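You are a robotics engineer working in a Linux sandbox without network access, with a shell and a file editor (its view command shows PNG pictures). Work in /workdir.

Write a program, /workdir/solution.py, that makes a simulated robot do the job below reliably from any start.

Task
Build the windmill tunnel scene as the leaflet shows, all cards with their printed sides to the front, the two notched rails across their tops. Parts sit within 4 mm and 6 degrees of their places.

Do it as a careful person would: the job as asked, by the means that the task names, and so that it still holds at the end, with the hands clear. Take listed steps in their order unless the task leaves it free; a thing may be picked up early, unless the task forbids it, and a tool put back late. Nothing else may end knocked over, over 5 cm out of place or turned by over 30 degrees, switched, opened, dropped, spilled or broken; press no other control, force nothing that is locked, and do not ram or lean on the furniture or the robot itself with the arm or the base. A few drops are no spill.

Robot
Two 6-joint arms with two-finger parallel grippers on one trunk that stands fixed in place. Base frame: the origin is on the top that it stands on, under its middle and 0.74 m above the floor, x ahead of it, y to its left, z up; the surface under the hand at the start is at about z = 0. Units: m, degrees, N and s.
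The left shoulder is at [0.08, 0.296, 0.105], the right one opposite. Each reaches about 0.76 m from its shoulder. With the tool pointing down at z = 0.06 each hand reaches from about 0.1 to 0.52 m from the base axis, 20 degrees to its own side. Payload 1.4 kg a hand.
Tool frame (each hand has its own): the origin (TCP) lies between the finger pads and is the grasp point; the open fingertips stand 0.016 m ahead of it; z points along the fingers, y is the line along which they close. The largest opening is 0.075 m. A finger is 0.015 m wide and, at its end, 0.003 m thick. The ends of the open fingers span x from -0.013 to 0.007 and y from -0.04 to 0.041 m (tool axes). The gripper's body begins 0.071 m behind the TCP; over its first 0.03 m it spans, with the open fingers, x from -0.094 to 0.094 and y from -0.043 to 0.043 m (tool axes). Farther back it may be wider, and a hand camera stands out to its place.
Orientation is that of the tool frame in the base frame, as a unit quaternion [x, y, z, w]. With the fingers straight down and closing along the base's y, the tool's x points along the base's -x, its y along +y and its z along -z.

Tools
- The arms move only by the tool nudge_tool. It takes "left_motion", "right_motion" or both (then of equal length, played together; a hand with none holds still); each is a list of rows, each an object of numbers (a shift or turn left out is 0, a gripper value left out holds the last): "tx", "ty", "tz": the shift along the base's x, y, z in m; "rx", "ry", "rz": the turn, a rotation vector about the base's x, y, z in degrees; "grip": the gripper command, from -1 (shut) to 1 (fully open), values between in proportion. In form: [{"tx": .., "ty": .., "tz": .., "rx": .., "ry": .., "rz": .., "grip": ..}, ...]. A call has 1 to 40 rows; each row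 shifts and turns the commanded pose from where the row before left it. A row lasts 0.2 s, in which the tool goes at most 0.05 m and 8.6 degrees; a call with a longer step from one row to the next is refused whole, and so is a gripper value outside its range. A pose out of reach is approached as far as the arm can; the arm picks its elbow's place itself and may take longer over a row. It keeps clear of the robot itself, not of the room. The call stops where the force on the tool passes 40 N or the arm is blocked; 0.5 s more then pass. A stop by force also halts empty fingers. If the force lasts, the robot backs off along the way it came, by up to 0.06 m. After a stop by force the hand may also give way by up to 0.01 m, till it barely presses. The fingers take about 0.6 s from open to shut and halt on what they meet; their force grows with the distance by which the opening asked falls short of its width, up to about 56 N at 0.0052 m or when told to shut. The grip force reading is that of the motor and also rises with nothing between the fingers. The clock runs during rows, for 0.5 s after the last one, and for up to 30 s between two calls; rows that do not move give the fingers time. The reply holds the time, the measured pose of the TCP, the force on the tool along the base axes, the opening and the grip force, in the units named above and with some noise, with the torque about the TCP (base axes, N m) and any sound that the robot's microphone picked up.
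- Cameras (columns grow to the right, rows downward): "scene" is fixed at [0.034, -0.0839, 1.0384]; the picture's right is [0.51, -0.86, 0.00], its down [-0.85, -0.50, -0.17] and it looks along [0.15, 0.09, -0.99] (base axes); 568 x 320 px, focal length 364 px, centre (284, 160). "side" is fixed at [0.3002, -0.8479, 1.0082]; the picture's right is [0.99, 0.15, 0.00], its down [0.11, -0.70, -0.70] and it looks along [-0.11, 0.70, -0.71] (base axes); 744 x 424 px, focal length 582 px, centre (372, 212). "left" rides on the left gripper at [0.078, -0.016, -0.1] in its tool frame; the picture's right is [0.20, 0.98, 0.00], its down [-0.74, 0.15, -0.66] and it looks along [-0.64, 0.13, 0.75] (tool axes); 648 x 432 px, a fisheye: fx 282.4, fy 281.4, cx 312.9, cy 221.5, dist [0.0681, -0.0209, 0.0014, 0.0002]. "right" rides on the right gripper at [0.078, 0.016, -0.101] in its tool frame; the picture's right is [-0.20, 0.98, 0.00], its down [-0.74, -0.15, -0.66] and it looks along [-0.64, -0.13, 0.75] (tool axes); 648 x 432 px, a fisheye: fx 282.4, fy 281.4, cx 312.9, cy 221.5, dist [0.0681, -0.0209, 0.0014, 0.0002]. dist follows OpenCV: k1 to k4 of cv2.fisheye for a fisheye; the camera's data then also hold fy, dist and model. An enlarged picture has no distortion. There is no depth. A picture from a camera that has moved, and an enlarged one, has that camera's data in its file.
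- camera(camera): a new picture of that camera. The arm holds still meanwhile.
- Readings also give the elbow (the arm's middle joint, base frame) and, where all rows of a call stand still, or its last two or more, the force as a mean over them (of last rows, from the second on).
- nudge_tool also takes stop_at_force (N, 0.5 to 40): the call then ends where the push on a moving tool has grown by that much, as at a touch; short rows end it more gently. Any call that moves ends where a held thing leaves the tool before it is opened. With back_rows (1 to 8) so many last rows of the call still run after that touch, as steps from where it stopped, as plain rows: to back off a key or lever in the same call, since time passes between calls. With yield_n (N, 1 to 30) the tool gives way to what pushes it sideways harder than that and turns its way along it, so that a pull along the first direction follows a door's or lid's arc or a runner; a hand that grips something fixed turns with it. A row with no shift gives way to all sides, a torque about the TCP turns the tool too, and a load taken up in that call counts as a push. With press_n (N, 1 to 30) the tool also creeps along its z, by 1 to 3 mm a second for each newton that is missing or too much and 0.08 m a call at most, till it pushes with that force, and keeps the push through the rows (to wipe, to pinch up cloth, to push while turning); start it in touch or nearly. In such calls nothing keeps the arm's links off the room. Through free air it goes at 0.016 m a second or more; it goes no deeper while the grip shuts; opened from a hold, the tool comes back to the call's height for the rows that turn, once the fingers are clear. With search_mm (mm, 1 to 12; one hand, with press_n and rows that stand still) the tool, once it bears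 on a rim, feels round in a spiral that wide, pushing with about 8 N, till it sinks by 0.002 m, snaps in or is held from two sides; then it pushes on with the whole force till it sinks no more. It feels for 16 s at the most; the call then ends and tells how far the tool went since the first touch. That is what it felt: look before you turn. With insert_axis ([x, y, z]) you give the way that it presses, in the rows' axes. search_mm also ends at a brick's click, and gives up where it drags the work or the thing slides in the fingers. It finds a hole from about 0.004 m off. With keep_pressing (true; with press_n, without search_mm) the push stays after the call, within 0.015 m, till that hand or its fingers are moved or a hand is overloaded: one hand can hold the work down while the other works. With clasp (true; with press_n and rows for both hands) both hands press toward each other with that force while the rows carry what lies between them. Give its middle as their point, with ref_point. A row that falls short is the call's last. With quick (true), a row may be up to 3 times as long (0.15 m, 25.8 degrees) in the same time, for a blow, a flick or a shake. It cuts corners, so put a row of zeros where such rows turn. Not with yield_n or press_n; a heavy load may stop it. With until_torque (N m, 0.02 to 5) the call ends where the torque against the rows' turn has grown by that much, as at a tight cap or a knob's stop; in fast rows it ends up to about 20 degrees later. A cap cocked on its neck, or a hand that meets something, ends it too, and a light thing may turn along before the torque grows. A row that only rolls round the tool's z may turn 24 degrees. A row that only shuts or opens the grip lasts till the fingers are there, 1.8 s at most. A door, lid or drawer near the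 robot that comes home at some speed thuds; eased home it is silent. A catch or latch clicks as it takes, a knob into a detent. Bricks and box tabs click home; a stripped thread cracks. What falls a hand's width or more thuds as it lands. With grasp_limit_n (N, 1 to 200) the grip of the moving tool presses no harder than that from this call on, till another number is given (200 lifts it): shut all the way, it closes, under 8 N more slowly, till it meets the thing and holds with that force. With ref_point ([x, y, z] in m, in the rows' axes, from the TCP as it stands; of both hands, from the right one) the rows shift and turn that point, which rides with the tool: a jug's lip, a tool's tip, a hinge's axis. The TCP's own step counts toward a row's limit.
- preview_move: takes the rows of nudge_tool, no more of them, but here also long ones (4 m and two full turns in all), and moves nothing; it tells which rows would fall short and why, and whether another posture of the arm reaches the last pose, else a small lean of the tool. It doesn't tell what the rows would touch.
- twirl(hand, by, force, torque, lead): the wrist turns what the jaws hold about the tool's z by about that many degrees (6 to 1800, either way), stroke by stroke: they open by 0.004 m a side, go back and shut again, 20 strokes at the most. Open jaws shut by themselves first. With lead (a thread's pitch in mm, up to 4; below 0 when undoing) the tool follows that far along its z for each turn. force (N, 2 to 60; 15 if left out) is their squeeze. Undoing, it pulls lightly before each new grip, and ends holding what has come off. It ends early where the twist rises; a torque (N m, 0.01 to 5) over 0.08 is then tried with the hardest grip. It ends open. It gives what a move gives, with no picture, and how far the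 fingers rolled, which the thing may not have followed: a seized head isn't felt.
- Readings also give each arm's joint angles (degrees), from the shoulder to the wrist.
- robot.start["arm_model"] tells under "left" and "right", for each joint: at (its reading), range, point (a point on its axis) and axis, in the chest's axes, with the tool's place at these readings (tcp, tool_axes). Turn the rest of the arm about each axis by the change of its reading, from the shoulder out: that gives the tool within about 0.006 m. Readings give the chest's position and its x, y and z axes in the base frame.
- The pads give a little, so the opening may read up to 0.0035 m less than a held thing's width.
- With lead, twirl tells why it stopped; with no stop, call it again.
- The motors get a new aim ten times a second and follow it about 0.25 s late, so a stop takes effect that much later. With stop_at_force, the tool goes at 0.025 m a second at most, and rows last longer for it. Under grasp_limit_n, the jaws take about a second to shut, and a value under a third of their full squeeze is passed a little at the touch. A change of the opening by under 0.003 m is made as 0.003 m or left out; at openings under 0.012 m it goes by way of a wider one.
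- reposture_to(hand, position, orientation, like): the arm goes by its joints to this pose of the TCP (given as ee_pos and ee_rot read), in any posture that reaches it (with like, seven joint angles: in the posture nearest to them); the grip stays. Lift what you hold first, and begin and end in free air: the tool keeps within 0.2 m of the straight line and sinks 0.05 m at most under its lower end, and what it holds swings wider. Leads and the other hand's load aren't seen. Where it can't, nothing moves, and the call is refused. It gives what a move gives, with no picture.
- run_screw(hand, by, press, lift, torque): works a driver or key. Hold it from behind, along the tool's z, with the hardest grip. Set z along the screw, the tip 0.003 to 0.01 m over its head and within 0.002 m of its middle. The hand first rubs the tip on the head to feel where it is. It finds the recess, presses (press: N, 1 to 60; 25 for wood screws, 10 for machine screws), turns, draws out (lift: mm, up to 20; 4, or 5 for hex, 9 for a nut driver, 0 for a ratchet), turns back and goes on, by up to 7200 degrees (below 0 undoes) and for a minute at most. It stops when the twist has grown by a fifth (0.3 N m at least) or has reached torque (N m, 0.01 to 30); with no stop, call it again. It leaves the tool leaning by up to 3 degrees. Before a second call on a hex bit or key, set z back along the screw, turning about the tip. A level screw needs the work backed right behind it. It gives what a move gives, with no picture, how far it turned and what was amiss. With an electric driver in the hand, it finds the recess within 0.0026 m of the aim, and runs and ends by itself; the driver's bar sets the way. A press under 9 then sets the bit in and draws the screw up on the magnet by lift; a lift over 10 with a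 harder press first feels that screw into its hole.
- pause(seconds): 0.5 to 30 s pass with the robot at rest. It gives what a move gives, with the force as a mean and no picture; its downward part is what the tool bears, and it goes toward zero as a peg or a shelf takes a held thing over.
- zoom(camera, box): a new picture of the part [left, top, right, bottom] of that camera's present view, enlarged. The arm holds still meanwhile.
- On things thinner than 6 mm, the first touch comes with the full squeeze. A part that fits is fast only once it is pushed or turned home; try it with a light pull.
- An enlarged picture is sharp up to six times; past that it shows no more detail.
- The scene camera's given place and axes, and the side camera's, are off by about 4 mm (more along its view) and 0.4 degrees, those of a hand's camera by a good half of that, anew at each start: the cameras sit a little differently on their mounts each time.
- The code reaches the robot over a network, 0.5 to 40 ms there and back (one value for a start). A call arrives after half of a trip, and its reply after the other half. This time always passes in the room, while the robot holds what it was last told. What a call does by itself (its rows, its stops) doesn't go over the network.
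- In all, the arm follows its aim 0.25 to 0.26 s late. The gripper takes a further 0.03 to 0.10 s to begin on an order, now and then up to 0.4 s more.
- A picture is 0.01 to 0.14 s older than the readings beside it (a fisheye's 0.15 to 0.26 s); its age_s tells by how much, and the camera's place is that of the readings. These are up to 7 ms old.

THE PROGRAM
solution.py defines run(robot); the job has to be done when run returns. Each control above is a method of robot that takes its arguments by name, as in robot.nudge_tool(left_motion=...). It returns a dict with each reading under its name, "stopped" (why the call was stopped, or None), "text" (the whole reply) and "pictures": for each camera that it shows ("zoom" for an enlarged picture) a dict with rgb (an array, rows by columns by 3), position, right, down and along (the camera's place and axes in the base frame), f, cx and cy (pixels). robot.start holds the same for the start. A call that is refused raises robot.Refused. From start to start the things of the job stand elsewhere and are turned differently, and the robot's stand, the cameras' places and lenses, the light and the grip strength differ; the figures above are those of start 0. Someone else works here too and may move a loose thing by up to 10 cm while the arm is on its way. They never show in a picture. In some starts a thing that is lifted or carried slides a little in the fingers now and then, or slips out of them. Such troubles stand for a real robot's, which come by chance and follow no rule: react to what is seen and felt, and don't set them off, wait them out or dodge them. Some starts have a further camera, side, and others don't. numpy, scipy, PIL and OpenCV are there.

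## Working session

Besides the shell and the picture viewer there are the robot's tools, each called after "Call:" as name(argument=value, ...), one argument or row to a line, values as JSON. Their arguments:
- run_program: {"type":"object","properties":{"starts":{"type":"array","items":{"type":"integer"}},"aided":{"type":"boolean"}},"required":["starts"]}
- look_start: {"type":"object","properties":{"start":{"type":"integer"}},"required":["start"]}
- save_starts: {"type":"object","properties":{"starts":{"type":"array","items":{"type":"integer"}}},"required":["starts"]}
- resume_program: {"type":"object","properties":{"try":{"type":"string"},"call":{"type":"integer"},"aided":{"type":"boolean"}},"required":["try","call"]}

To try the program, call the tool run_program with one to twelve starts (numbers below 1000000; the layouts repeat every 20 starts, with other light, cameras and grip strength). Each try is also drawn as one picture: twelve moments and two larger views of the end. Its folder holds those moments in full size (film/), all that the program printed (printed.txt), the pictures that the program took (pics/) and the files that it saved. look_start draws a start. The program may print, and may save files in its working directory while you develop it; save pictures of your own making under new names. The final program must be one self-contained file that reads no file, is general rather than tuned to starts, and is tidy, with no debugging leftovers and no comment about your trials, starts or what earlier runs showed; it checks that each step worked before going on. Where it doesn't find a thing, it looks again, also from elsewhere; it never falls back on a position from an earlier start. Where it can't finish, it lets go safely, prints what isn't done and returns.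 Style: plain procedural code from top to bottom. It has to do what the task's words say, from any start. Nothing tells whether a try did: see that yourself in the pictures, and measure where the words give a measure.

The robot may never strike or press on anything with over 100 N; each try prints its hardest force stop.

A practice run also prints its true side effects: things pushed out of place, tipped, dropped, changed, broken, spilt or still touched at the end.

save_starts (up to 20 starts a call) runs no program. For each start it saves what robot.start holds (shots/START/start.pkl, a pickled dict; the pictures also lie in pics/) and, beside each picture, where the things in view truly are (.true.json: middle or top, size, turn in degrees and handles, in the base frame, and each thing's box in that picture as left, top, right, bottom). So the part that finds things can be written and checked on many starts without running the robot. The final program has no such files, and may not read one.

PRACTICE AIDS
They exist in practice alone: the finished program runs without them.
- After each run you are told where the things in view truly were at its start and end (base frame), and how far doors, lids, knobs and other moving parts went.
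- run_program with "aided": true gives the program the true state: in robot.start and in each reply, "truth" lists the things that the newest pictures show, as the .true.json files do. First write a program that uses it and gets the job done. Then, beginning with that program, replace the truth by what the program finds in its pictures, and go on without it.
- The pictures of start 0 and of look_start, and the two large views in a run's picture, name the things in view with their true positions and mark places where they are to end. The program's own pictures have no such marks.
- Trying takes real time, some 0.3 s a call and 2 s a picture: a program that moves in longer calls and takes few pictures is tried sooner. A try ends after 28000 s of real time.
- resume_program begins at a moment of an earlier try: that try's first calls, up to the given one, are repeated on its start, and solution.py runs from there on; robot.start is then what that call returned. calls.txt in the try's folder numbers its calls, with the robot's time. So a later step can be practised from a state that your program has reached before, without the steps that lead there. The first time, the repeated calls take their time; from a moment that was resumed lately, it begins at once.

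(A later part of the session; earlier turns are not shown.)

```bash
cd /workdir; cat src/a_geo.py src/b_arm.py src/c_shapes.py
```

```text
"""Builds the windmill tunnel scene: tea light, six scene cards, two rails, title card.

The scene camera finds the parts roughly. A hand camera then fits the parts' known shapes to its
picture, which steers every grasp and every insertion and shows afterwards whether it worked.
Lengths are in metres and angles in radians; a pose is a 4 x 4 matrix.
"""
import cv2
import numpy as np
from scipy.optimize import least_squares
from scipy.spatial import ConvexHull
from scipy.spatial.transform import Rotation

MM = 0.001
DEG = np.pi / 180
X, Y, Z = np.eye(3)


# ---------------------------------------------------------------- poses

def shift(x=0.0, y=0.0, z=0.0):
    T = np.eye(4)
    T[:3, 3] = x, y, z
    return T


def turn(axis, angle, about=(0, 0, 0)):
    """Turn about a unit axis through a point; an array of angles gives an array of poses."""
    a = np.asarray(angle, float)[..., None, None]
    K = np.array([[0, -axis[2], axis[1]], [axis[2], 0, -axis[0]], [-axis[1], axis[0], 0]])
    T = np.zeros(a.shape[:-2] + (4, 4))
    T[..., :3, :3] = np.eye(3) + np.sin(a) * K + (1 - np.cos(a)) * (K @ K)
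    T[..., :3, 3] = about - T[..., :3, :3] @ np.asarray(about, float)
    T[..., 3, 3] = 1
    return T


def frame(axes, origin):
    """The pose with these x, y and z axes, made exactly square."""
    T = shift(*origin)
    T[:3, :3] = Rotation.from_matrix(np.array(axes, float).T).as_matrix()
    return T


def on_table(x, y, yaw):
    return shift(x, y) @ turn(Z, yaw)


def inv(T):
    return np.linalg.inv(T)


def moved(T, points):
    return np.asarray(points) @ np.swapaxes(T[..., :3, :3], -1, -2) + (T[..., None, :3, 3] if T.ndim > 2 else T[:3, 3])


def rotvec(T):
    return Rotation.from_matrix(T[..., :3, :3]).as_rotvec()


def yaw_of(T):
    return np.arctan2(T[1, 0], T[0, 0])


def level(T, height=0.0):
    return on_table(T[0, 3], T[1, 3], yaw_of(T)) @ shift(z=height)


def screw(d):
    """The pose for a shift and a rotation vector, six numbers."""
    T = shift(*d[:3])
    T[:3, :3] = cv2.Rodrigues(np.asarray(d[3:], float))[0]
    return T


def between(A, B, s):
    T = shift(*(A[:3, 3] + s * (B[:3, 3] - A[:3, 3])))
    T[:3, :3] = A[:3, :3] @ Rotation.from_rotvec(s * rotvec(inv(A) @ B)).as_matrix()
    return T


def unit(v):
    return v / (np.linalg.norm(v, axis=-1, keepdims=True) + 1e-12)


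def wrap(angle):
    return (angle + np.pi) % (2 * np.pi) - np.pi


# ---------------------------------------------------------------- arm kinematics

JOINTS = [0, 1, 3, 4, 5, 6]                             # the third of the seven readings is fixed
SQUARE = np.array([0, 0, 90, 90, 90, 0]) * DEG          # upper arm upright, tool straight down


def link_poses(arm, q):
    """For joint angles (..., 6): how each of the six links has moved from the model's posture."""
    T, links = np.eye(4), []
    for i in range(6):
        T = T @ turn(arm["axis"][i], q[..., i] - arm["at"][i], arm["point"][i])
        links.append(T)
    return links


def forward(arm, q):
    return link_poses(arm, q)[-1] @ arm["tool"]


def make_arm(start, side):
    """The arm's model, restated for the square posture."""
    model = start["arm_model"][side]
    chest = frame(start["chest axes"], start["chest position"])
    arm = dict(side=side, at=np.radians(model["at"])[JOINTS], limits=np.radians(model["range"])[JOINTS],
               axis=unit(np.array(model["axis"])[JOINTS] @ chest[:3, :3].T),
               point=moved(chest, np.array(model["point"])[JOINTS]),
               tool=chest @ frame(model["tool_axes"], model["tcp"]))
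    links = link_poses(arm, SQUARE)
    arm.update(command=arm["at"].copy(), at=SQUARE, tool=links[-1] @ arm["tool"],
               axis=np.array([np.round(T[:3, :3] @ a) for T, a in zip(links, arm["axis"])]),
               point=np.array([moved(T, p) for T, p in zip(links, arm["point"])]))
    arm["tool"][:3, :3] = np.round(arm["tool"][:3, :3])
    arm["point"][:, 1] = arm["tool"][1, 3] = arm["point"][0, 1]
    arm["point"][5, 2] = arm["point"][4, 2]
    return arm


def inverse(arm, T):
    """Joint angles for tool poses (..., 4, 4), whatever their limits; NaN where the arm is too short."""
    foot, shoulder, elbow, pitch, _, wrist = arm["point"]
    sign = arm["axis"].sum(axis=1)
    w = T[..., :3, :3] @ moved(inv(arm["tool"]), wrist) + T[..., :3, 3] - foot
    azimuth = np.arctan2(w[..., 1], w[..., 0])
    R = turn(Z, -azimuth)[..., :3, :3] @ T[..., :3, :3] @ arm["tool"][:3, :3].T
    tip = np.arctan2(R[..., 0, 2], R[..., 2, 2])
    lean = np.arcsin(np.clip(-R[..., 1, 2], -1, 1))
    roll = np.arctan2(R[..., 1, 0], R[..., 1, 1])
    upper, fore, hand = [v[2] + 1j * v[0] for v in (elbow - shoulder, pitch - elbow, wrist - pitch)]
    goal = (w[..., 2] + foot[2] - shoulder[2] + 1j * (np.hypot(w[..., 0], w[..., 1]) + foot[0] - shoulder[0])
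            - hand * np.exp(1j * tip))
    cosine = (abs(goal) ** 2 - abs(upper) ** 2 - abs(fore) ** 2) / (2 * abs(upper) * abs(fore))
    bend = np.arccos(np.where(abs(cosine) < 1, cosine, np.nan)) - np.angle(fore / upper)
    lift = np.angle(goal) - np.angle(upper + fore * np.exp(1j * np.nan_to_num(bend)))
    return SQUARE + sign * np.stack([azimuth, lift, bend, tip - lift - bend, lean, roll], axis=-1)


def slack(arm, q):
    """How far the joints are from their nearest limit; negative beyond it."""
    room = np.minimum(q - arm["limits"][:, 0], arm["limits"][:, 1] - q)
    return np.nan_to_num(room, nan=-1.0).min(axis=-1)


# ---------------------------------------------------------------- the kit's shapes
# Every part has its origin in the middle of its underside, z up and x toward the back of the scene.

ORDER = ["blue", "red", "green", "yellow", "pink", "cream"]         # from the back slot forward
SLOT_X = dict(zip(ORDER + ["title"], np.array([44, 22, 0, -22, -44, -66, -95]) * MM))
BASE_TOP, BASE_FLOOR = 24 * MM, 8 * MM
RACK_TOP, RACK_FLOOR, RACK_PITCH = 19 * MM, 5 * MM, 36 * MM
CARD_W, CARD_H, CARD_T = 130 * MM, 116 * MM, 2.6 * MM
TITLE_W, TITLE_H, TITLE_T = 70 * MM, 36 * MM, 2.3 * MM
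RAIL_L, RAIL_H, RAIL_T, RAIL_Y = 136 * MM, 24 * MM, 12 * MM, 45 * MM
LIGHT_R, LIGHT_H, RECESS_X, RECESS_R = 19 * MM, 17 * MM, 82 * MM, 20.7 * MM
RECESS_FLOOR, RAIL_SEAT = 15.5 * MM, BASE_FLOOR + CARD_H - 14.5 * MM
CHAMFER, SLOT_W = 1 * MM, 2.8 * MM
OUTLINE, LIP = 0, 1             # kinds of edge: between two faces of a part, or round a dark opening


def box_corners(low, high):
    return np.array([[x, y, z] for x in (low[0], high[0]) for y in (low[1], high[1]) for z in (low[2], high[2])])


def prism_edges(ring, across, thickness, closed=True):
    """Edges (end, end, normal, normal, kind) of a flat part; its ring has the material on its left."""
    ring, half, edges = np.array(ring, float), across * thickness / 2, []
    sides = list(zip(ring, np.roll(ring, -1, axis=0)))[:None if closed else -1]
    normals = [unit(np.cross(b - a, across)) for a, b in sides]
    for i, (a, b) in enumerate(sides):
        edges += [(a + s * half, b + s * half, normals[i], s * across, OUTLINE) for s in (-1, 1)]
        if (closed or i) and np.cross(normals[i - 1], normals[i]) @ across > 0.4:
            edges.append((a - half, a + half, normals[i - 1], normals[i], OUTLINE))
    return edges


def block_edges(length, width, bottom, top):
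    ring = [(x * length / 2, y * width / 2, (bottom + top) / 2) for x, y in ((-1, -1), (1, -1), (1, 1), (-1, 1))]
    return prism_edges(ring, Z, top - bottom)


def lip_edges(ring):
    """Edges round an opening in a level top; the second normal points into the opening."""
    ring = np.array(ring, float)
    return [(a, b, Z, unit(np.cross(Z, b - a)), LIP) for a, b in zip(ring, np.roll(ring, -1, axis=0))]


def slot_edges(x, length, width, top):
    return lip_edges([(x + i * width / 2, j * length / 2, top - CHAMFER) for i, j in ((-1, -1), (1, -1), (1, 1), (-1, 1))])


def circle(radius, z, x=0.0, n=20):
    a = np.arange(n) * 2 * np.pi / n
    return np.stack([x + radius * np.cos(a), radius * np.sin(a), z + 0 * a], axis=1)


def make_shape(edges, low, high, colour, probes=(), piece=14 * MM):
    """Cuts the edges into short pieces. Probes are points that show the part's colour."""
    rows = []
    for a, b, n1, n2, kind in edges:
        n = max(1, round(np.linalg.norm(b - a) / piece))
        rows += [np.r_[a + (b - a) * (i + 0.5) / n, (b - a) / n / 2, n1, n2, kind] for i in range(n)]
    return dict(pieces=np.array(rows), low=np.array(low, float), high=np.array(high, float), colour=colour,
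                probes=np.array(probes, float).reshape(-1, 3))


def base_shape():
    edges, probes = block_edges(0.218, 0.152, 2 * MM, BASE_TOP), []
    for name, x in SLOT_X.items():
        edges += slot_edges(x, (TITLE_W if name == "title" else CARD_W) + 1 * MM, SLOT_W, BASE_TOP)
    edges += lip_edges(circle(RECESS_R, BASE_TOP - CHAMFER, RECESS_X, 12))
    probes = [(x, y, BASE_TOP) for x in np.arange(-99, 100, 22) * MM for y in np.linspace(-70, 70, 5) * MM]
    shape = make_shape(edges, (-0.109, -0.076, 0), (0.109, 0.076, BASE_TOP), "brown", probes, 20 * MM)
    return {**shape, "floor": BASE_FLOOR, "card slots": [SLOT_X[name] for name in ORDER], "title slots": []}


def rack_shape(slots):
    """The rack with four slots has a short one in front, for the title card."""
    length, x = slots * RACK_PITCH - 8 * MM, (np.arange(slots) - (slots - 1) / 2) * RACK_PITCH
    shape = make_shape(block_edges(length, 0.148, 0, RACK_TOP), (-length / 2, -0.074, 0), (length / 2, 0.074, RACK_TOP),
                       None, piece=18 * MM)
    return {**shape, "floor": RACK_FLOOR, "card slots": x[-3:], "title slots": x}


def card_shape(colour):
    w, h = CARD_W / 2, CARD_H
    notch = np.array([(8.5, 0), (6.5, 2), (6.5, 5), (-6.5, 5), (-6.5, 2), (-8.5, 0)]) * MM
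    ring = [(-w, 0), (w, 0), (w, h)] + [(c + y, h - d) for c in (RAIL_Y, -RAIL_Y) for y, d in notch] + [(-w, h)]
    probes = [(0, y * MM, h) for y in (-62, -56, *range(-34, 35, 5), 56, 62)]
    return make_shape(prism_edges([(0, y, z) for y, z in ring], X, CARD_T), (-CARD_T / 2, -w, 0), (CARD_T / 2, w, h),
                      colour, probes)


def title_shape():
    w, h = TITLE_W / 2, TITLE_H
    edges = prism_edges([(0, -w, 0), (0, w, 0), (0, w, h), (0, -w, h)], X, TITLE_T)
    return make_shape(edges, (-TITLE_T / 2, -w, 0), (TITLE_T / 2, w, h), "white",
                      [(0, y * MM, h - 2 * MM) for y in range(-30, 31, 6)], 8 * MM)


def rail_shape():
    notch = [(-5.8, 0), (-1.4, 5.8), (-1.4, 9.5), (1.4, 9.5), (1.4, 5.8), (5.8, 0)]
    ring = [(-68, 0)] + [(c + x, z) for c in range(-55, 56, 22) for x, z in notch] + [(68, 0), (68, 24), (-68, 24)]
    edges = [e for e in prism_edges([(x * MM, 0, z * MM) for x, z in ring], -Y, RAIL_T)
             if e[0][1] == e[1][1] or abs(e[0][0]) > 65 * MM]           # not those that cross inside the notches
    return make_shape(edges, (-RAIL_L / 2, -RAIL_T / 2, 0), (RAIL_L / 2, RAIL_T / 2, RAIL_H), None, piece=12 * MM)


def light_shape():
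    r = LIGHT_R
    return make_shape(prism_edges(circle(r * 1.02, LIGHT_H / 2), Z, LIGHT_H), (-r, -r, 0), (r, r, LIGHT_H), "white",
                      circle(r * 0.7, LIGHT_H, n=10), 20 * MM)


def thing(name, kind, shape, T, on=None, rest=None):
    """A part, with the base or rack that it stands in, its seat's pose there, and how far off its pose may be."""
    return dict(name=name, kind=kind, shape=shape, T=T, on=on, rest=rest, doubt=5 * MM, failures=[])


# The finger, seen from the side: distance from its tip, its thickness, and its far edge along the tool's x.
FINGER = np.array([[0, 2.5, -8], [12, 4.5, -19], [25, 7.5, -31], [35, 11, -39], [45, 15, -49], [57, 20, -62],
                   [70, 26, -94], [88, 28, -99]]) * MM
TIP = 16 * MM


def hand_hulls(opening):
    """Convex pieces of the gripper in the tool frame, as corner points."""
    hulls = [box_corners((-0.1, -0.047, -0.097), (0.007, 0.047, -0.073))]
    for s in (-1, 1):
        for part in (FINGER[:3], FINGER[2:6], FINGER[5:]):
            hulls.append(np.array([(x, s * (opening / 2 + y), TIP - d) for d, thick, far in part
                                   for x in (far, 7 * MM) for y in (0, thick)]))
    return hulls
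```

```bash
cd /workdir; cat src/d_fit.py
```

```text
# ---------------------------------------------------------------- pictures and shape fitting

# Colours as (log red/green, log green/blue), with their spreads.
COLOURS = dict(blue=((-0.45, -0.42), (0.28, 0.25)), red=((1.05, 0.22), (0.22, 0.16)),
               green=((-0.35, 0.72), (0.25, 0.28)), yellow=((0.28, 1.30), (0.14, 0.36)),
               pink=((0.50, -0.02), (0.22, 0.15)), cream=((0.17, 0.33), (0.08, 0.12)),
               white=((0.10, 0.20), (0.09, 0.14)), brown=((0.47, 0.33), (0.14, 0.13)))


def make_view(picture):
    rgb = cv2.GaussianBlur(picture["rgb"].astype(np.float32), (0, 0), 0.8)
    r, g, b = cv2.split(np.log(rgb + 6))
    return dict(T=frame([picture["right"], picture["down"], picture["along"]], picture["position"]),
                f=picture["f"], centre=np.array([picture["cx"], picture["cy"]]) - 0.5, rgb=picture["rgb"],
                size=np.array(rgb.shape[1::-1]), tone=cv2.merge([(r + g + b) / 3, r - g, g - b]), maps={})


def project(view, points):
    c = (points - view["T"][:3, 3]) @ view["T"][:3, :3]
    return view["centre"] + view["f"] * c[..., :2] / np.maximum(c[..., 2:], 0.01)


def within(view, uv, border=3):
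    return ((uv > border) & (uv < view["size"] - 1 - border)).all(axis=-1)


def sample(image, uv):
    flat = uv.reshape(-1, uv.shape[-2], 2).astype(np.float32)
    return cv2.remap(image, flat, None, cv2.INTER_LINEAR, borderMode=cv2.BORDER_REPLICATE).reshape(
        uv.shape[:-1] + image.shape[2:])


def likeness(view, colour):
    """A picture, 0 to 1, of how well each pixel has that colour."""
    if colour not in view["maps"]:
        middle, spread = COLOURS[colour]
        off = (view["tone"][..., 1:] - np.float32(middle)) / np.float32(spread)
        view["maps"][colour] = 1 / (1 + ((off ** 2).sum(axis=-1) / 2.5) ** 2)
    return view["maps"][colour]


def edge_maps(view, blur):
    """Eight pictures of the sharp edges, by their direction, each spread out by blur pixels."""
    if ("edges", blur) not in view["maps"]:
        gx, gy = [cv2.Sobel(view["tone"], cv2.CV_32F, i, 1 - i, scale=1 / 8) for i in (1, 0)]
        xx, yy, xy = (gx * gx).sum(axis=-1), (gy * gy).sum(axis=-1), (gx * gy).sum(axis=-1)
        strength = (xx + yy) / (xx + yy + 0.04 ** 2)
        twice = np.arctan2(2 * xy, xx - yy)
        disc = cv2.getStructuringElement(cv2.MORPH_ELLIPSE, (blur | 1, blur | 1))
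        maps = [cv2.GaussianBlur(cv2.dilate(strength * np.maximum(np.cos(twice - k * np.pi / 4), 0) ** 2, disc),
                                 (0, 0), blur / 2) for k in range(8)]
        view["maps"]["edges", blur] = np.array([m - 0.7 * cv2.blur(m, (12 * blur + 1,) * 2) for m in maps])
    return view["maps"]["edges", blur]


def solid(T, corners, grow=0.0):
    """The planes of a convex piece that can hide other things."""
    planes = ConvexHull(moved(T, corners)).equations
    planes[:, 3] -= grow
    return planes


def solid_of(item, grow=0.0):
    return solid(item["T"], box_corners(item["shape"]["low"], item["shape"]["high"]), grow)


def hidden(eye, points, solids):
    blocked = np.zeros(len(points), bool)
    for planes in solids:
        start, slope = planes[:, :3] @ eye + planes[:, 3], (points - eye) @ planes[:, :3].T
        t = -start / np.where(slope == 0, 1e-12, slope)
        enter, leave = np.where(slope < 0, t, 0).max(axis=1), np.where(slope >= 0, t, 1).min(axis=1)
        blocked |= np.maximum(enter, 0) < np.minimum(leave, 1) - 1e-6
    return blocked


def visible_pieces(view, items, solids):
    """The edge pieces of these things that the picture should show."""
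    eye, found = view["T"][:3, 3], []
    own = [solid_of(item, 0.3 * MM) for item in items]
    for i, item in enumerate(items):
        rows, R = item["shape"]["pieces"].copy(), item["T"][:3, :3]
        half, n1, n2 = rows[:, 3:6] @ R.T, rows[:, 6:9] @ R.T, rows[:, 9:12] @ R.T
        lip, ray = rows[:, 12] == LIP, unit(eye - moved(item["T"], rows[:, :3]))
        f1, f2 = (n1 * ray).sum(axis=1), (n2 * ray).sum(axis=1)
        # Seen from a low angle, an opening begins at the top of its chamfer.
        rows[:, :3] += (lip & (f2 < -f1))[:, None] * CHAMFER * (rows[:, 6:9] - rows[:, 9:12])
        p = moved(item["T"], rows[:, :3])
        ends = project(view, np.stack([p - half, p + half]))
        normal = unit((ends[1] - ends[0]) @ [[0, 1], [-1, 0]])
        outward = np.where(lip[:, None], -n2, n1 + n2)
        facing = np.sign(((project(view, p + 0.1 * MM * outward) - project(view, p)) * normal).sum(axis=1))
        crease = ~lip & (np.minimum(f1, f2) > 0)
        use = np.where(lip, (f1 > 0.25) & (f2 < 0.02), np.maximum(f1, f2) > 0)
        use &= within(view, ends).all(axis=0) & (np.linalg.norm(ends[1] - ends[0], axis=1) > 3)
        # Where a face is seen edge on, its two edges merge; keep the outer one.
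        use &= ~crease | (np.minimum(f1, f2) > 0.04) & (abs((n1 * n2).sum(axis=1)) < 0.9)
        for end in (-0.7, 0.7):
            use[use] = ~hidden(eye, (p + end * half + 0.6 * MM * ray)[use], solids + own[:i] + own[i + 1:])
        weight = np.where(crease, 0.5, 1.0)
        found.append(np.c_[rows[:, :6], facing, lip, crease, weight, np.full(len(p), i)][use])
    rows = np.vstack(found)
    return dict(middle=rows[:, :3], half=rows[:, 3:6], facing=rows[:, 6], lip=rows[:, 7] > 0, crease=rows[:, 8] > 0,
                weight=rows[:, 9], owner=rows[:, 10].astype(int))


def freedom(F, shifts, turns, members):
    """Lets the things numbered in members move together, by these spreads along and about F's axes."""
    return dict(F=F, spread=np.r_[np.ones(3) * shifts, np.ones(3) * turns], members=list(members))


def displacement(free, z):
    return free["F"] @ screw(z * free["spread"]) @ inv(free["F"])


def poses_at(items, freedoms, z):
    poses = np.array([item["T"] for item in items])
    for free, part in zip(freedoms, z.reshape(-1, 6)):
        poses[free["members"]] = displacement(free, part) @ poses[free["members"]]
    return poses


def placed(poses, owner, points):
    return np.einsum("nij,nj->ni", poses[owner, :3, :3], points) + poses[owner, :3, 3]


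def pixel_rates(view, freedoms, owner, points):
    """How each point moves in the picture with each freedom: (points, 2, freedoms)."""
    rates = []
    for free in freedoms:
        axes, arm = free["F"][:3, :3].T, points - free["F"][:3, 3]
        motion = np.concatenate([axes[:, None] + 0 * arm, np.cross(axes[:, None], arm)])
        rates.append(motion * free["spread"][:, None, None] * np.isin(owner, free["members"])[:, None])
    return ((project(view, points + 1e-3 * np.concatenate(rates)) - project(view, points)) * 1e3).transpose(1, 2, 0)


def find_edges(view, items, pieces, poses, reach):
    """Looks across each piece for edges: their strength at each offset in pixels, from -reach to reach."""
    owner = pieces["owner"]
    p = placed(poses, owner, pieces["middle"])
    uv = project(view, p)
    along = project(view, placed(poses, owner, pieces["middle"] + pieces["half"])) - uv
    normal = unit(along @ [[0, 1], [-1, 0]]) * pieces["facing"][:, None]
    across = np.arange(-reach - 3, reach + 4)
    grid = (uv[:, None, None] + np.linspace(-0.7, 0.7, 7)[:, None, None] * along[:, None, None]
            + across[:, None] * normal[:, None, None])
    tone = sample(view["tone"], grid).mean(axis=1)
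    slope = (tone[:, 4:-2] - tone[:, 2:-4]) / 2
    strength = np.linalg.norm(slope, axis=-1)
    strength[pieces["lip"]] = np.maximum(slope[pieces["lip"], :, 0], 0)
    for i, item in enumerate(items):
        mine = (owner == i) & ~pieces["lip"] & ~pieces["crease"]
        if item["shape"]["colour"] and mine.any():
            like = sample(likeness(view, item["shape"]["colour"]), grid[mine]).mean(axis=1)
            inner, outer = np.maximum(like[:, :-6], like[:, 1:-5]), like[:, 6:]
            strength[mine] *= np.clip(0.6 + inner - outer, 0.2, 1)
    return p, normal, strength * within(view, uv)[:, None]


def refine(view, items, freedoms, pieces, z, widths):
    """Pulls the pieces onto the nearest edges, ever more strictly. Gives z, each piece's match, z's covariance."""
    for width in widths:
        reach = int(2.5 * width + 2)
        p, normal, strength = find_edges(view, items, pieces, poses_at(items, freedoms, z), reach)
        rates = np.einsum("ni,nik->nk", normal, pixel_rates(view, freedoms, pieces["owner"], p))
        left, middle, right = strength[:, :-2], strength[:, 1:-1], strength[:, 2:]
        peak = (middle > left) & (middle >= right)
        offset = np.arange(1 - reach, reach) + peak * 0.5 * (left - right) / np.minimum(left + right - 2 * middle, -1e-9)
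        sure = peak * middle ** 2 / (middle ** 2 + 0.015 ** 2)
        step = np.zeros_like(z)
        for _ in range(3):
            near = sure * np.exp(-0.5 * ((offset - (rates @ step)[:, None]) / width) ** 2)
            vote = near * np.sqrt(middle)
            aim = (vote * offset).sum(axis=1) / (vote.sum(axis=1) + 1e-12)
            weight = near.max(axis=1) * pieces["weight"] / (0.5 * width + 0.3) ** 2
            normal_matrix = rates.T @ (rates * weight[:, None]) + np.eye(len(z))
            step = np.linalg.solve(normal_matrix, rates.T @ (weight * aim) - z)
        z = z + step
    return z, near.max(axis=1), inv(normal_matrix)


def rough_starts(view, items, freedoms, pieces, solids, count):
    """Tries many displacements on blurred edge and colour pictures; gives the best distinct ones."""
    rng, poses = np.random.default_rng(0), np.array([item["T"] for item in items])
    pick = rng.permutation(len(pieces["owner"]))[:220]
    owner = pieces["owner"][pick]
    points = placed(poses, owner, pieces["middle"][pick])
    along = project(view, placed(poses, owner, (pieces["middle"] + pieces["half"])[pick])) - project(view, points)
    layer = np.round(np.arctan2(along[:, 0], -along[:, 1]) * 8 / np.pi).astype(int) % 8
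    weight, colours = pieces["weight"][pick], []
    own = [solid_of(item) for item in items]
    for i, item in enumerate(items):
        probes = moved(item["T"], item["shape"]["probes"])
        probes = probes[within(view, project(view, probes)) & ~hidden(view["T"][:3, 3], probes, solids + own[:i] + own[i + 1:])]
        if len(probes):
            points, owner = np.vstack([points, probes]), np.r_[owner, [i] * len(probes)]
            layer, weight = np.r_[layer, [8 + len(colours)] * len(probes)], np.r_[weight, [0.7] * len(probes)]
            colours.append(likeness(view, item["shape"]["colour"]))
    uv = project(view, points).astype(np.float32)
    rates = pixel_rates(view, freedoms, owner, points).reshape(2 * len(uv), -1).astype(np.float32)
    metric = rates.T @ rates / len(uv)
    # Only the directions that move the picture are searched.
    size, directions = np.linalg.eigh(metric)
    directions, size = directions[:, size > 1], np.sqrt(size[size > 1])
    if not len(size):
        return [np.zeros(len(metric))]
    z = rng.standard_normal((6000 if size.max() > 12 else 1500, len(size))) * 1.15
    for blur in (9, 5, 3):
        maps = np.concatenate([edge_maps(view, blur)] + [cv2.GaussianBlur(c, (0, 0), blur / 2)[None] for c in colours])
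        for _ in range(2):
            at = uv + ((z @ directions.T).astype(np.float32) @ rates.T).reshape(len(z), -1, 2)
            at = np.clip(at + 0.5, 0, view["size"] - 1).astype(np.int32)
            score = maps[layer, at[..., 1], at[..., 0]] @ weight - 0.3 * (z ** 2).sum(axis=1)
            best = []
            for _ in range(6 * count):
                best.append(z[score.argmax()])
                score[np.linalg.norm((z - best[-1]) * size, axis=1) < blur] = -np.inf
            best = np.array(best)
            z = np.repeat(best, 40, axis=0)
            z = np.vstack([best, z + rng.standard_normal(z.shape) * np.minimum(0.6 * blur / size, 0.6)])
    return list(best[:count] @ directions.T)


def fit(view, items, freedoms, solids=(), starts=5, z=None):
    """Fits the things to the picture. Gives their poses, how well each matches (0 to 1) and each freedom's move."""
    solids, z = list(solids), np.zeros(6 * len(freedoms)) if z is None else z
    at = lambda z: [dict(item, T=T) for item, T in zip(items, poses_at(items, freedoms, z))]
    pieces = visible_pieces(view, at(z), solids)
    if len(pieces["owner"]) > 5:
        tries = [refine(view, items, freedoms, pieces, start, (4, 2.5, 1.5, 1) if starts else (2.5, 1.5))
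                 for start in [z] + (rough_starts(view, items, freedoms, pieces, solids, starts) if starts else [])]
        z = max(tries, key=lambda t: t[1] @ pieces["weight"] - 0.3 * t[0] @ t[0])[0]
        pieces = visible_pieces(view, at(z), solids)
    match, covariance = np.zeros(len(pieces["owner"])), np.eye(len(z))
    if len(match) > 5:
        z, match, covariance = refine(view, items, freedoms, pieces, z, (2, 1.3, 1, 1))
    seen = np.bincount(pieces["owner"], pieces["weight"], len(items))
    good = np.bincount(pieces["owner"], pieces["weight"] * match, len(items))
    return dict(poses=poses_at(items, freedoms, z), match=good / (seen + 1), seen=seen, z=z, covariance=covariance,
                moves=[displacement(free, part) for free, part in zip(freedoms, z.reshape(-1, 6))],
                pieces=pieces, piece_match=match)
```

```bash
cd /workdir; cat src/e_move.py
```

```text
# ---------------------------------------------------------------- readings and moves

FULL = 75 * MM
STICTION = np.array([0.17, 0.55, 0.25, 0.1, 0.22, 0.15]) * DEG      # how far a joint stays behind its command


class Trouble(Exception):
    """A step did not work out."""


def jacobian(arm, q, point):
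    """How a point that rides with the tool, and the tool's turn, change with each joint: 6 x 6."""
    links = link_poses(arm, q)
    axes = np.array([T[:3, :3] @ a for T, a in zip(links, arm["axis"])])
    pivots = np.array([moved(T, p) for T, p in zip(links, arm["point"])])
    return np.vstack([np.cross(axes, point - pivots).T, axes.T])


def take_readings(cell, reply):
    """The joint angles are coarsely rounded; the tool's place, which is read more finely, sharpens them."""
    cell["reply"] = reply
    for side, arm in cell["arms"].items():
        q = np.radians(reply[side + "_joint angles"])[JOINTS]
        place = forward(arm, q)[:3, 3]
        J = jacobian(arm, q, place)[:3]
        arm["read"] = q + J.T @ np.linalg.solve(J @ J.T + 0.2 ** 2 * np.eye(3), reply[side + "_ee_pos"] + arm["shifted"] - place)
        arm["opening"] = reply[side + "_gripper_width"]
        if item := arm["held"]:
            item["T"] = tool_of(arm) @ arm["in_hand"]
            if arm["opening"] < 0.3 * thickness_of(item):
                arm["held"], item["fallen"] = None, True
                raise Trouble("the %s has slipped out of the hand" % item["name"])


def thickness_of(item):
    return 2 * item["shape"]["high"][:2].min()


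def other_arm(cell, arm):
    return cell["arms"][OTHER[arm["side"]]]


def tool_of(arm):
    """Where the tool is believed to be."""
    return forward(arm, arm["read"] + arm["error"])


def joints_for(arm, T):
    """The readings at which the tool would be at T."""
    return inverse(arm, T) - arm["error"]


def rows_through(poses):
    steps = np.c_[np.diff(poses[:, :3, 3], axis=0), rotvec(poses[1:] @ inv(poses[:-1])) / DEG]
    return [dict(zip(("tx", "ty", "tz", "rx", "ry", "rz"), step)) for step in steps.tolist()]


def play(cell, arm, path, opening=None, pace=1.0):
    """Commands the joints through these angles, in as many rows as the pace needs."""
    rows, q = [], arm["command"]
    for goal in np.clip(path, arm["limits"][:, 0] + 0.2 * DEG, arm["limits"][:, 1] - 0.2 * DEG):
        probe = forward(arm, np.linspace(q, goal, 9))
        need = max(np.linalg.norm(np.diff(probe[:, :3, 3], axis=0), axis=1).max() / 0.032,
                   np.linalg.norm(rotvec(inv(probe[:-1]) @ probe[1:]), axis=1).max() / (7 * DEG),
                   abs(goal - q).max() / 8 / (8 * DEG))
        rows += rows_through(forward(arm, np.linspace(q, goal, max(1, int(np.ceil(8 * need / pace))) + 1)))
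        arm["trend"], q = np.clip(arm["trend"] + (goal - q) / STICTION, -1, 1), goal
    if opening is not None:
        rows[0]["grip"] = float(np.clip(2 * opening / FULL - 1, -1, 1))
    arm["command"] = q
    for i in range(0, len(rows), 40):
        reply = cell["robot"].nudge_tool(**{arm["side"] + "_motion": rows[i:i + 40]})
        cut_short = reply["stopped"] or "out of reach" in reply["text"]
        if cut_short:
            note("cut short:", reply["stopped"], [l for l in reply["text"].split("\n") if "reach" in l or "sound" in l or "hear" in l])
            arm["command"] = np.radians(reply[arm["side"] + "_joint angles"])[JOINTS]
        take_readings(cell, reply)
        if cut_short:
            return False
    return True


def allowed(cell, arm, q):
    """Whether the robot, which keeps a wide berth of its own body, would go to these readings."""
    rows = rows_through(forward(arm, np.vstack([np.linspace(arm["command"], np.r_[q[0], RAISED[1:5], q[5]], 12)[:-1],
                                                np.linspace(np.r_[q[0], RAISED[1:5], q[5]], q, 16)])))
    return "last pose" not in cell["robot"].preview_move(**{arm["side"] + "_motion": rows})["text"]


def set_grip(cell, arm, opening):
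    for _ in range(3):
        play(cell, arm, [arm["command"]] * 3, opening)
        if opening == 0 or abs(arm["opening"] - opening) < 4 * MM:
            break


def miss_at(A, B, points):
    """How far the points of a tool at A are, at worst, from where they would be at B."""
    return np.linalg.norm(moved(A, points) - moved(B, points), axis=-1).max()


def correct(cell, arm, aim):
    """One short move that makes up for what the readings lack of the aim, and for the joints' stiction."""
    lack = joints_for(arm, aim) - arm["read"]
    if np.isnan(lack).any():
        raise Trouble("out of the %s arm's reach" % arm["side"])
    slackness = np.clip(abs(lack) / (0.25 * DEG), 0, 1) * (np.sign(lack) - arm["trend"]) * STICTION
    return play(cell, arm, [arm["command"] + lack + 0.8 * slackness], pace=0.4)


def steer(cell, arm, goal, points, tolerance=1 * MM, weights=(1, 1, 1), step=4 * MM, rounds=8):
    """Creeps along the straight line to the goal. The miss at the points is weighed along the tool's axes."""
    start = tool_of(arm)
    n = max(1, int(np.ceil(miss_at(start, goal, points) / step)))
    for i in range(1, n + rounds + 1):
        off = moved(inv(goal) @ tool_of(arm), points) - points
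        miss = np.linalg.norm(off * weights, axis=1).max()
        TRACE.append(off.mean(axis=0))
        if miss < tolerance or not correct(cell, arm, between(start, goal, min(1, i / n))):
            break
    trace("steer", n)
    return miss


def press_down(cell, arm, start, goal, point, step=2.5 * MM, push=11 * MM):
    """Lowers the tool's point from start to goal and gives up where it meets something. Gives the height that remains."""
    height, behind = lambda T: moved(T, point)[2] - moved(goal, point)[2], 0.0
    for _ in range(int(height(start) / step) + 12):
        before = height(tool_of(arm))
        TRACE.append(moved(inv(goal) @ tool_of(arm), point) - point)
        if before < 0.5 * MM or behind > push:
            break
        asked = min(step, before + 0.5 * MM)
        aim = between(goal, start, np.clip((before - asked) / height(start), 0, 1))
        if not correct(cell, arm, shift(z=before - asked - height(aim)) @ aim):
            break
        behind = max(0.0, behind + asked - 1.4 * (before - height(tool_of(arm))))
    trace("press", behind)
    return height(tool_of(arm))


# ---------------------------------------------------------------- clearance and paths

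def lattice(low, high, step):
    axes = [np.linspace(a, b, int(np.ceil((b - a) / step)) + 1) for a, b in zip(low, high)]
    grid = np.stack(np.meshgrid(*axes, indexing="ij"), axis=-1).reshape(-1, 3)
    return grid[((grid == low) | (grid == high)).any(axis=1)]


def hand_balls(arm, opening):
    """Balls (x, y, z, radius) that cover the hand, in the tool frame."""
    balls = [(x, s * (opening / 2 + thick), TIP - d, 0) for d, thick, far in FINGER for s in (-1, 1)
             for x in np.linspace(far, 7 * MM, 2 + int((7 * MM - far) / 0.016))]
    balls += [(*p, 0.006) for p in lattice((-0.094, -0.041, -0.091), (0.001, 0.041, -0.079), 0.021)]
    balls += [(-0.044, 0, z, 0.036) for z in (-0.115, -0.14, -0.17, -0.2)] + [(-0.087, 0, -0.11, 0.02)]
    eye = arm["eye"][:3, 3]
    balls += [(*(eye + (0.008, 0, -0.009)), 0.021)] + [(x, eye[1], -0.117, 0.009) for x in np.arange(0, 0.07, 0.016)]
    return np.array(balls)


def limb_balls(arm, q, links):
    """Balls along the upper arm (link 1) and the forearm (link 2)."""
    poses, balls = link_poses(arm, q), []
    for i in links:
        line = np.linspace(arm["point"][i], arm["point"][i + 1], 7)
        balls.append(np.concatenate([moved(poses[i], line), np.full(q.shape[:-1] + (7, 1), 0.045)], axis=-1))
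    return np.concatenate(balls, axis=-2)


def box_distance(T, low, high, points):
    d = abs((points - T[:3, 3]) @ T[:3, :3] - (low + high) / 2) - (high - low) / 2
    return np.sqrt((np.maximum(d, 0) ** 2).sum(axis=-1)) + np.minimum(d.max(axis=-1), 0)


def body_of(arm):
    """Convex pieces (pose, corners) that cover the arm and its hand; the hand's come first."""
    T, links, eye = tool_of(arm), link_poses(arm, arm["read"] + arm["error"]), arm["eye"][:3, 3]
    return ([(T, corners) for corners in hand_hulls(arm["opening"])]
            + [(T, box_corners((-0.095, -0.04, -0.28), (-0.005, 0.04, -0.09))),
               (T, box_corners(eye - (0.09, 0.018, 0.028), eye + (0.028, 0.018, 0.012)))]
            + [(links[i], box_corners(arm["point"][i] - 0.045, arm["point"][i + 1] + 0.045)) for i in (1, 2)])


def obstacles(cell, arm, skip=()):
    """Boxes (pose, low corner, high corner) to keep away from: the room, the things and the other hand."""
    boxes = list(cell["room"])
    held = arm["held"]["name"] if arm["held"] else None
    boxes += [(t["T"], t["shape"]["low"], t["shape"]["high"]) for name, t in cell["things"].items()
              if name not in skip and name != held]
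    return boxes + [(T, c.min(axis=0), c.max(axis=0)) for T, c in body_of(other_arm(cell, arm))]


def clearance(cell, arm, q, opening, load=None, skip=(), floor=0.0):
    """For each row of readings q, the least gap of arm and load (its points in the tool frame) to anything."""
    q = np.atleast_2d(np.nan_to_num(q)) + arm["error"]
    T, balls = forward(arm, q), hand_balls(arm, opening)
    if load is not None:
        balls = np.vstack([balls, np.c_[load, np.zeros(len(load))]])
    hand, fore = moved(T, balls[:, :3]), limb_balls(arm, q, [2])
    points, radius = np.concatenate([hand, fore[..., :3]], axis=1), np.r_[balls[:, 3], fore[0, :, 3]]
    gap = np.minimum((points[..., 2] - radius).min(axis=1) - floor, 0.06)
    for pose, low, high in obstacles(cell, arm, skip):
        near = (box_distance(pose, low, high, points[:, ::9]) - radius[::9]).min(axis=1) < gap + 0.08
        if near.any():
            gap[near] = np.minimum(gap[near], (box_distance(pose, low, high, points[near]) - radius).min(axis=1))
    own = np.concatenate([limb_balls(arm, q, [1])[:, :5], np.tile([*arm["point"][0][:2], 0.04, 0.05], (len(q), 1, 1))], axis=1)
    apart = np.linalg.norm(hand[:, ::2, None] - own[:, None, :, :3], axis=-1) - own[:, None, :, 3] - balls[::2, 3, None]
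    apart = apart.min(axis=(1, 2))
    # The robot's own check often forbids the last 25 mm to its body, so they count as a very small gap.
    return np.minimum(gap, np.maximum(apart - 25 * MM, np.minimum(apart, 2 * MM + apart / 10)))


def load_of(arm):
    """Points over the held thing, in the tool frame."""
    if not arm["held"]:
        return None
    shape = arm["held"]["shape"]
    return moved(arm["in_hand"], lattice(shape["low"], shape["high"], 0.017))


def leaning(arm, T, pivot, margin=3 * DEG):
    """Readings for pose T, leaned outward about the pivot as little as the joints need; or None."""
    out = unit((T[:3, 3] - arm["point"][0]) * (1, 1, 0))
    q = joints_for(arm, turn(np.cross(out, Z), np.arange(0, 70, 1.5) * DEG, pivot) @ T)
    good = slack(arm, q) > margin
    return q[good.argmax()] if good.any() else None


def ways_up(cell, arm, q, opening, load, margin):
    """Short free paths from q, mostly upward; each is a list of readings."""
    T = forward(arm, q + arm["error"])
    low = moved(T, np.vstack([[0, 0, TIP]] + ([] if load is None else [load.mean(axis=0)])))[-1]
    if load is not None:
        low[2] = moved(T, load)[:, 2].min()
    inward, across = unit((arm["point"][0] - low) * (1, 1, 0)), unit(T[:3, 1] * (1, 1, 0))
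    back = unit(-T[:3, 2] * (1, 1, 0))
    ways, here = [[q]], clearance(cell, arm, q, opening, load)[0]
    for drift in (0 * Z, 0.25 * across, -0.25 * across, 0.7 * inward, across, -across, back, 3 * back):
        way = [q]
        for s in np.arange(1, 11) * 0.02:
            d = unit(Z + drift) * s
            step = leaning(arm, shift(*d) @ T, low + d, min(3 * DEG, slack(arm, q)))
            if step is None or abs(step - way[-1]).max() > 25 * DEG:
                break
            way.append(step)
        if len(way) > 1:
            half = np.array([(np.add(a, b) / 2, b) for a, b in zip(way, way[1:])]).reshape(-1, 6)
            gaps = clearance(cell, arm, half, opening, load).reshape(-1, 2).min(axis=1)
            free = np.r_[gaps > min(margin, here - 1.5 * MM), False].argmin()
            ways += [way[:n + 1] for n in range(1, free + 1) if n % 2 or n == free]
    return ways


def find_path(cell, arm, start, goal, opening, load=None, margin=14 * MM):
    """Readings from start to goal: up, across in a straight line of the joints, and down; or None."""
    cost = lambda a, b: np.linalg.norm((a - b) * (1, 1, 1, 0.5, 0.4, 0.2))
    length = lambda way: sum(cost(a, b) for a, b in zip(way, way[1:]))

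    def free(a, b, gap):
        n = 2 + int(cost(a, b) / (1.6 * DEG))
        line = np.linspace(a, b, n)
        return all(clearance(cell, arm, part, opening, load).min() > gap for part in (line[n // 2:][::7], line[::4], line))

    if free(start, goal, margin):
        return [goal]
    ups, downs = [ways_up(cell, arm, q, opening, load, 0.7 * margin) for q in (start, goal)]
    for gap in (margin, 0.6 * margin):
        ends = [[w for w, c in zip(ways, clearance(cell, arm, [w[-1] for w in ways], opening, load)) if c > gap]
                for ways in (ups, downs)]
        pairs = sorted(((u, d) for u in ends[0] for d in ends[1]),
                       key=lambda p: 0.5 * (length(p[0]) + length(p[1])) + cost(p[0][-1], p[1][-1]))
        for u, d in pairs[:60] + pairs[60::9]:
            if free(u[-1], d[-1], gap):
                return u[1:] + [u[-1]] + d[::-1]
        for u, d in pairs[::max(1, len(pairs) // 12)]:
            for azimuth in (u[-1][0], (u[-1][0] + d[-1][0]) / 2, d[-1][0]):
                via = np.r_[azimuth, RAISED[1:5], (u[-1][5] + d[-1][5]) / 2]
                if free(u[-1], via, gap) and free(via, d[-1], gap):
                    return u[1:] + [u[-1], via] + d[::-1]
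    return None


def travel(cell, arm, goal, opening=None):
    """Goes to these readings along a free path."""
    for _ in range(3):
        wide = arm["opening"] if opening is None else max(opening, arm["opening"])
        path = find_path(cell, arm, arm["read"], goal, wide, load_of(arm))
        if path is None:
            raise Trouble("no free path for the %s arm" % arm["side"])
        if play(cell, arm, path + [goal], opening, 0.7 if arm["held"] else 1.0):
            return
    raise Trouble("the %s arm is blocked" % arm["side"])


OTHER = dict(left="right", right="left")
RAISED = np.array([0, -15, 85, 70, 90, 0]) * DEG                    # hand high, drawn in, pointing ahead and down
PARKED = RAISED + np.array([-65, 0, 0, 0, 0, 0]) * DEG              # the same, swung out to the arm's own side




def make_cell(robot):
    start = robot.start
    cell = dict(robot=robot, things={}, arms={side: make_arm(start, side) for side in OTHER},
                scene=make_view(start["pictures"]["scene"]),
                room=[(np.eye(4), np.array([-0.2, -0.05, 0]), np.array([0.05, 0.05, 0.8]))])
    for side, arm in cell["arms"].items():
        picture = start["pictures"][side]
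        eye = frame([picture["right"], picture["down"], picture["along"]], picture["position"])
        mount = inv(forward(arm, arm["command"])) @ eye
        arm.update(mount=mount, eye=mount, lens=picture, error=np.zeros(6), shifted=np.zeros(3), held=None,
                   trend=np.zeros(6), sights=[], first=np.array(start[side + "_ee_pos"]))
        arm["first reading"] = arm["command"]
    take_readings(cell, start)
    return cell


# ---------------------------------------------------------------- taking pictures

def hand_picture(cell, arm, points):
    """An enlarged hand camera picture round these points, placed where the camera is believed to be."""
    lens = arm["lens"]
    c = moved(inv(tool_of(arm) @ arm["eye"]), points)
    flat = np.clip(c[:, :2] / np.maximum(c[:, 2:], 0.02), -0.95, 0.95)
    middle, half = (flat.min(axis=0) + flat.max(axis=0)) / 2, np.maximum(np.ptp(flat, axis=0) / 2, 0.22)
    radius = np.linalg.norm(corners := np.array([middle - half, middle + half]), axis=1, keepdims=True) + 1e-9
    angle = np.arctan(radius)
    bent = angle * (1 + sum(k * angle ** (2 * i + 2) for i, k in enumerate(lens["dist"])))
    uv = np.clip(corners / radius * bent * (lens["f"], lens["fy"]) + (lens["cx"], lens["cy"]), 0, lens["rgb"].shape[1::-1])
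    reply = cell["robot"].zoom(camera=arm["side"], box=uv.ravel().round(1).tolist())
    view = make_view(reply["pictures"]["zoom"])
    view["T"] = tool_of(arm) @ arm["eye"]
    log(cell, "hand", reply, side=arm["side"], box=uv)
    return view


def scene_picture(cell, points, scale=3):
    """The scene camera's view round these points, pieced together from enlarged pictures."""
    whole = cell["scene"]
    outline = np.clip(project(whole, np.asarray(points)), 0, whole["size"])
    low, size, hull = outline.min(axis=0), np.ptp(outline, axis=0), cv2.convexHull(np.float32(outline))
    centre, tile = (whole["centre"] + 0.5 - low) * scale, whole["size"] / scale
    rgb = np.full((*np.int32(size * scale)[::-1], 3), 128, np.uint8)
    xs, ys = [np.linspace(0, max(s - t, 0), int(np.ceil(s / (t - 2)))) for s, t in zip(size, tile)]
    for corner in [np.minimum(low + (x, y), whole["size"] - tile) for x in xs for y in ys]:
        if cv2.intersectConvexConvex(hull, np.float32(corner + tile * [[0, 0], [1, 0], [1, 1], [0, 1]]))[0] > 0:
            reply = cell["robot"].zoom(camera="scene", box=np.r_[corner, corner + tile].tolist())
            part = reply["pictures"]["zoom"]
            k = scale * whole["f"] / part["f"]
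            M = np.c_[k * np.eye(2), centre - 0.5 - k * (np.array([part["cx"], part["cy"]]) - 0.5)]
            cv2.warpAffine(part["rgb"], M, rgb.shape[1::-1], rgb, cv2.INTER_CUBIC, cv2.BORDER_TRANSPARENT)
    picture = dict(part, rgb=rgb, f=scale * whole["f"], cx=centre[0], cy=centre[1])
    log(cell, "scene", dict(reply, pictures=dict(zoom=picture)))
    return make_view(picture)
```

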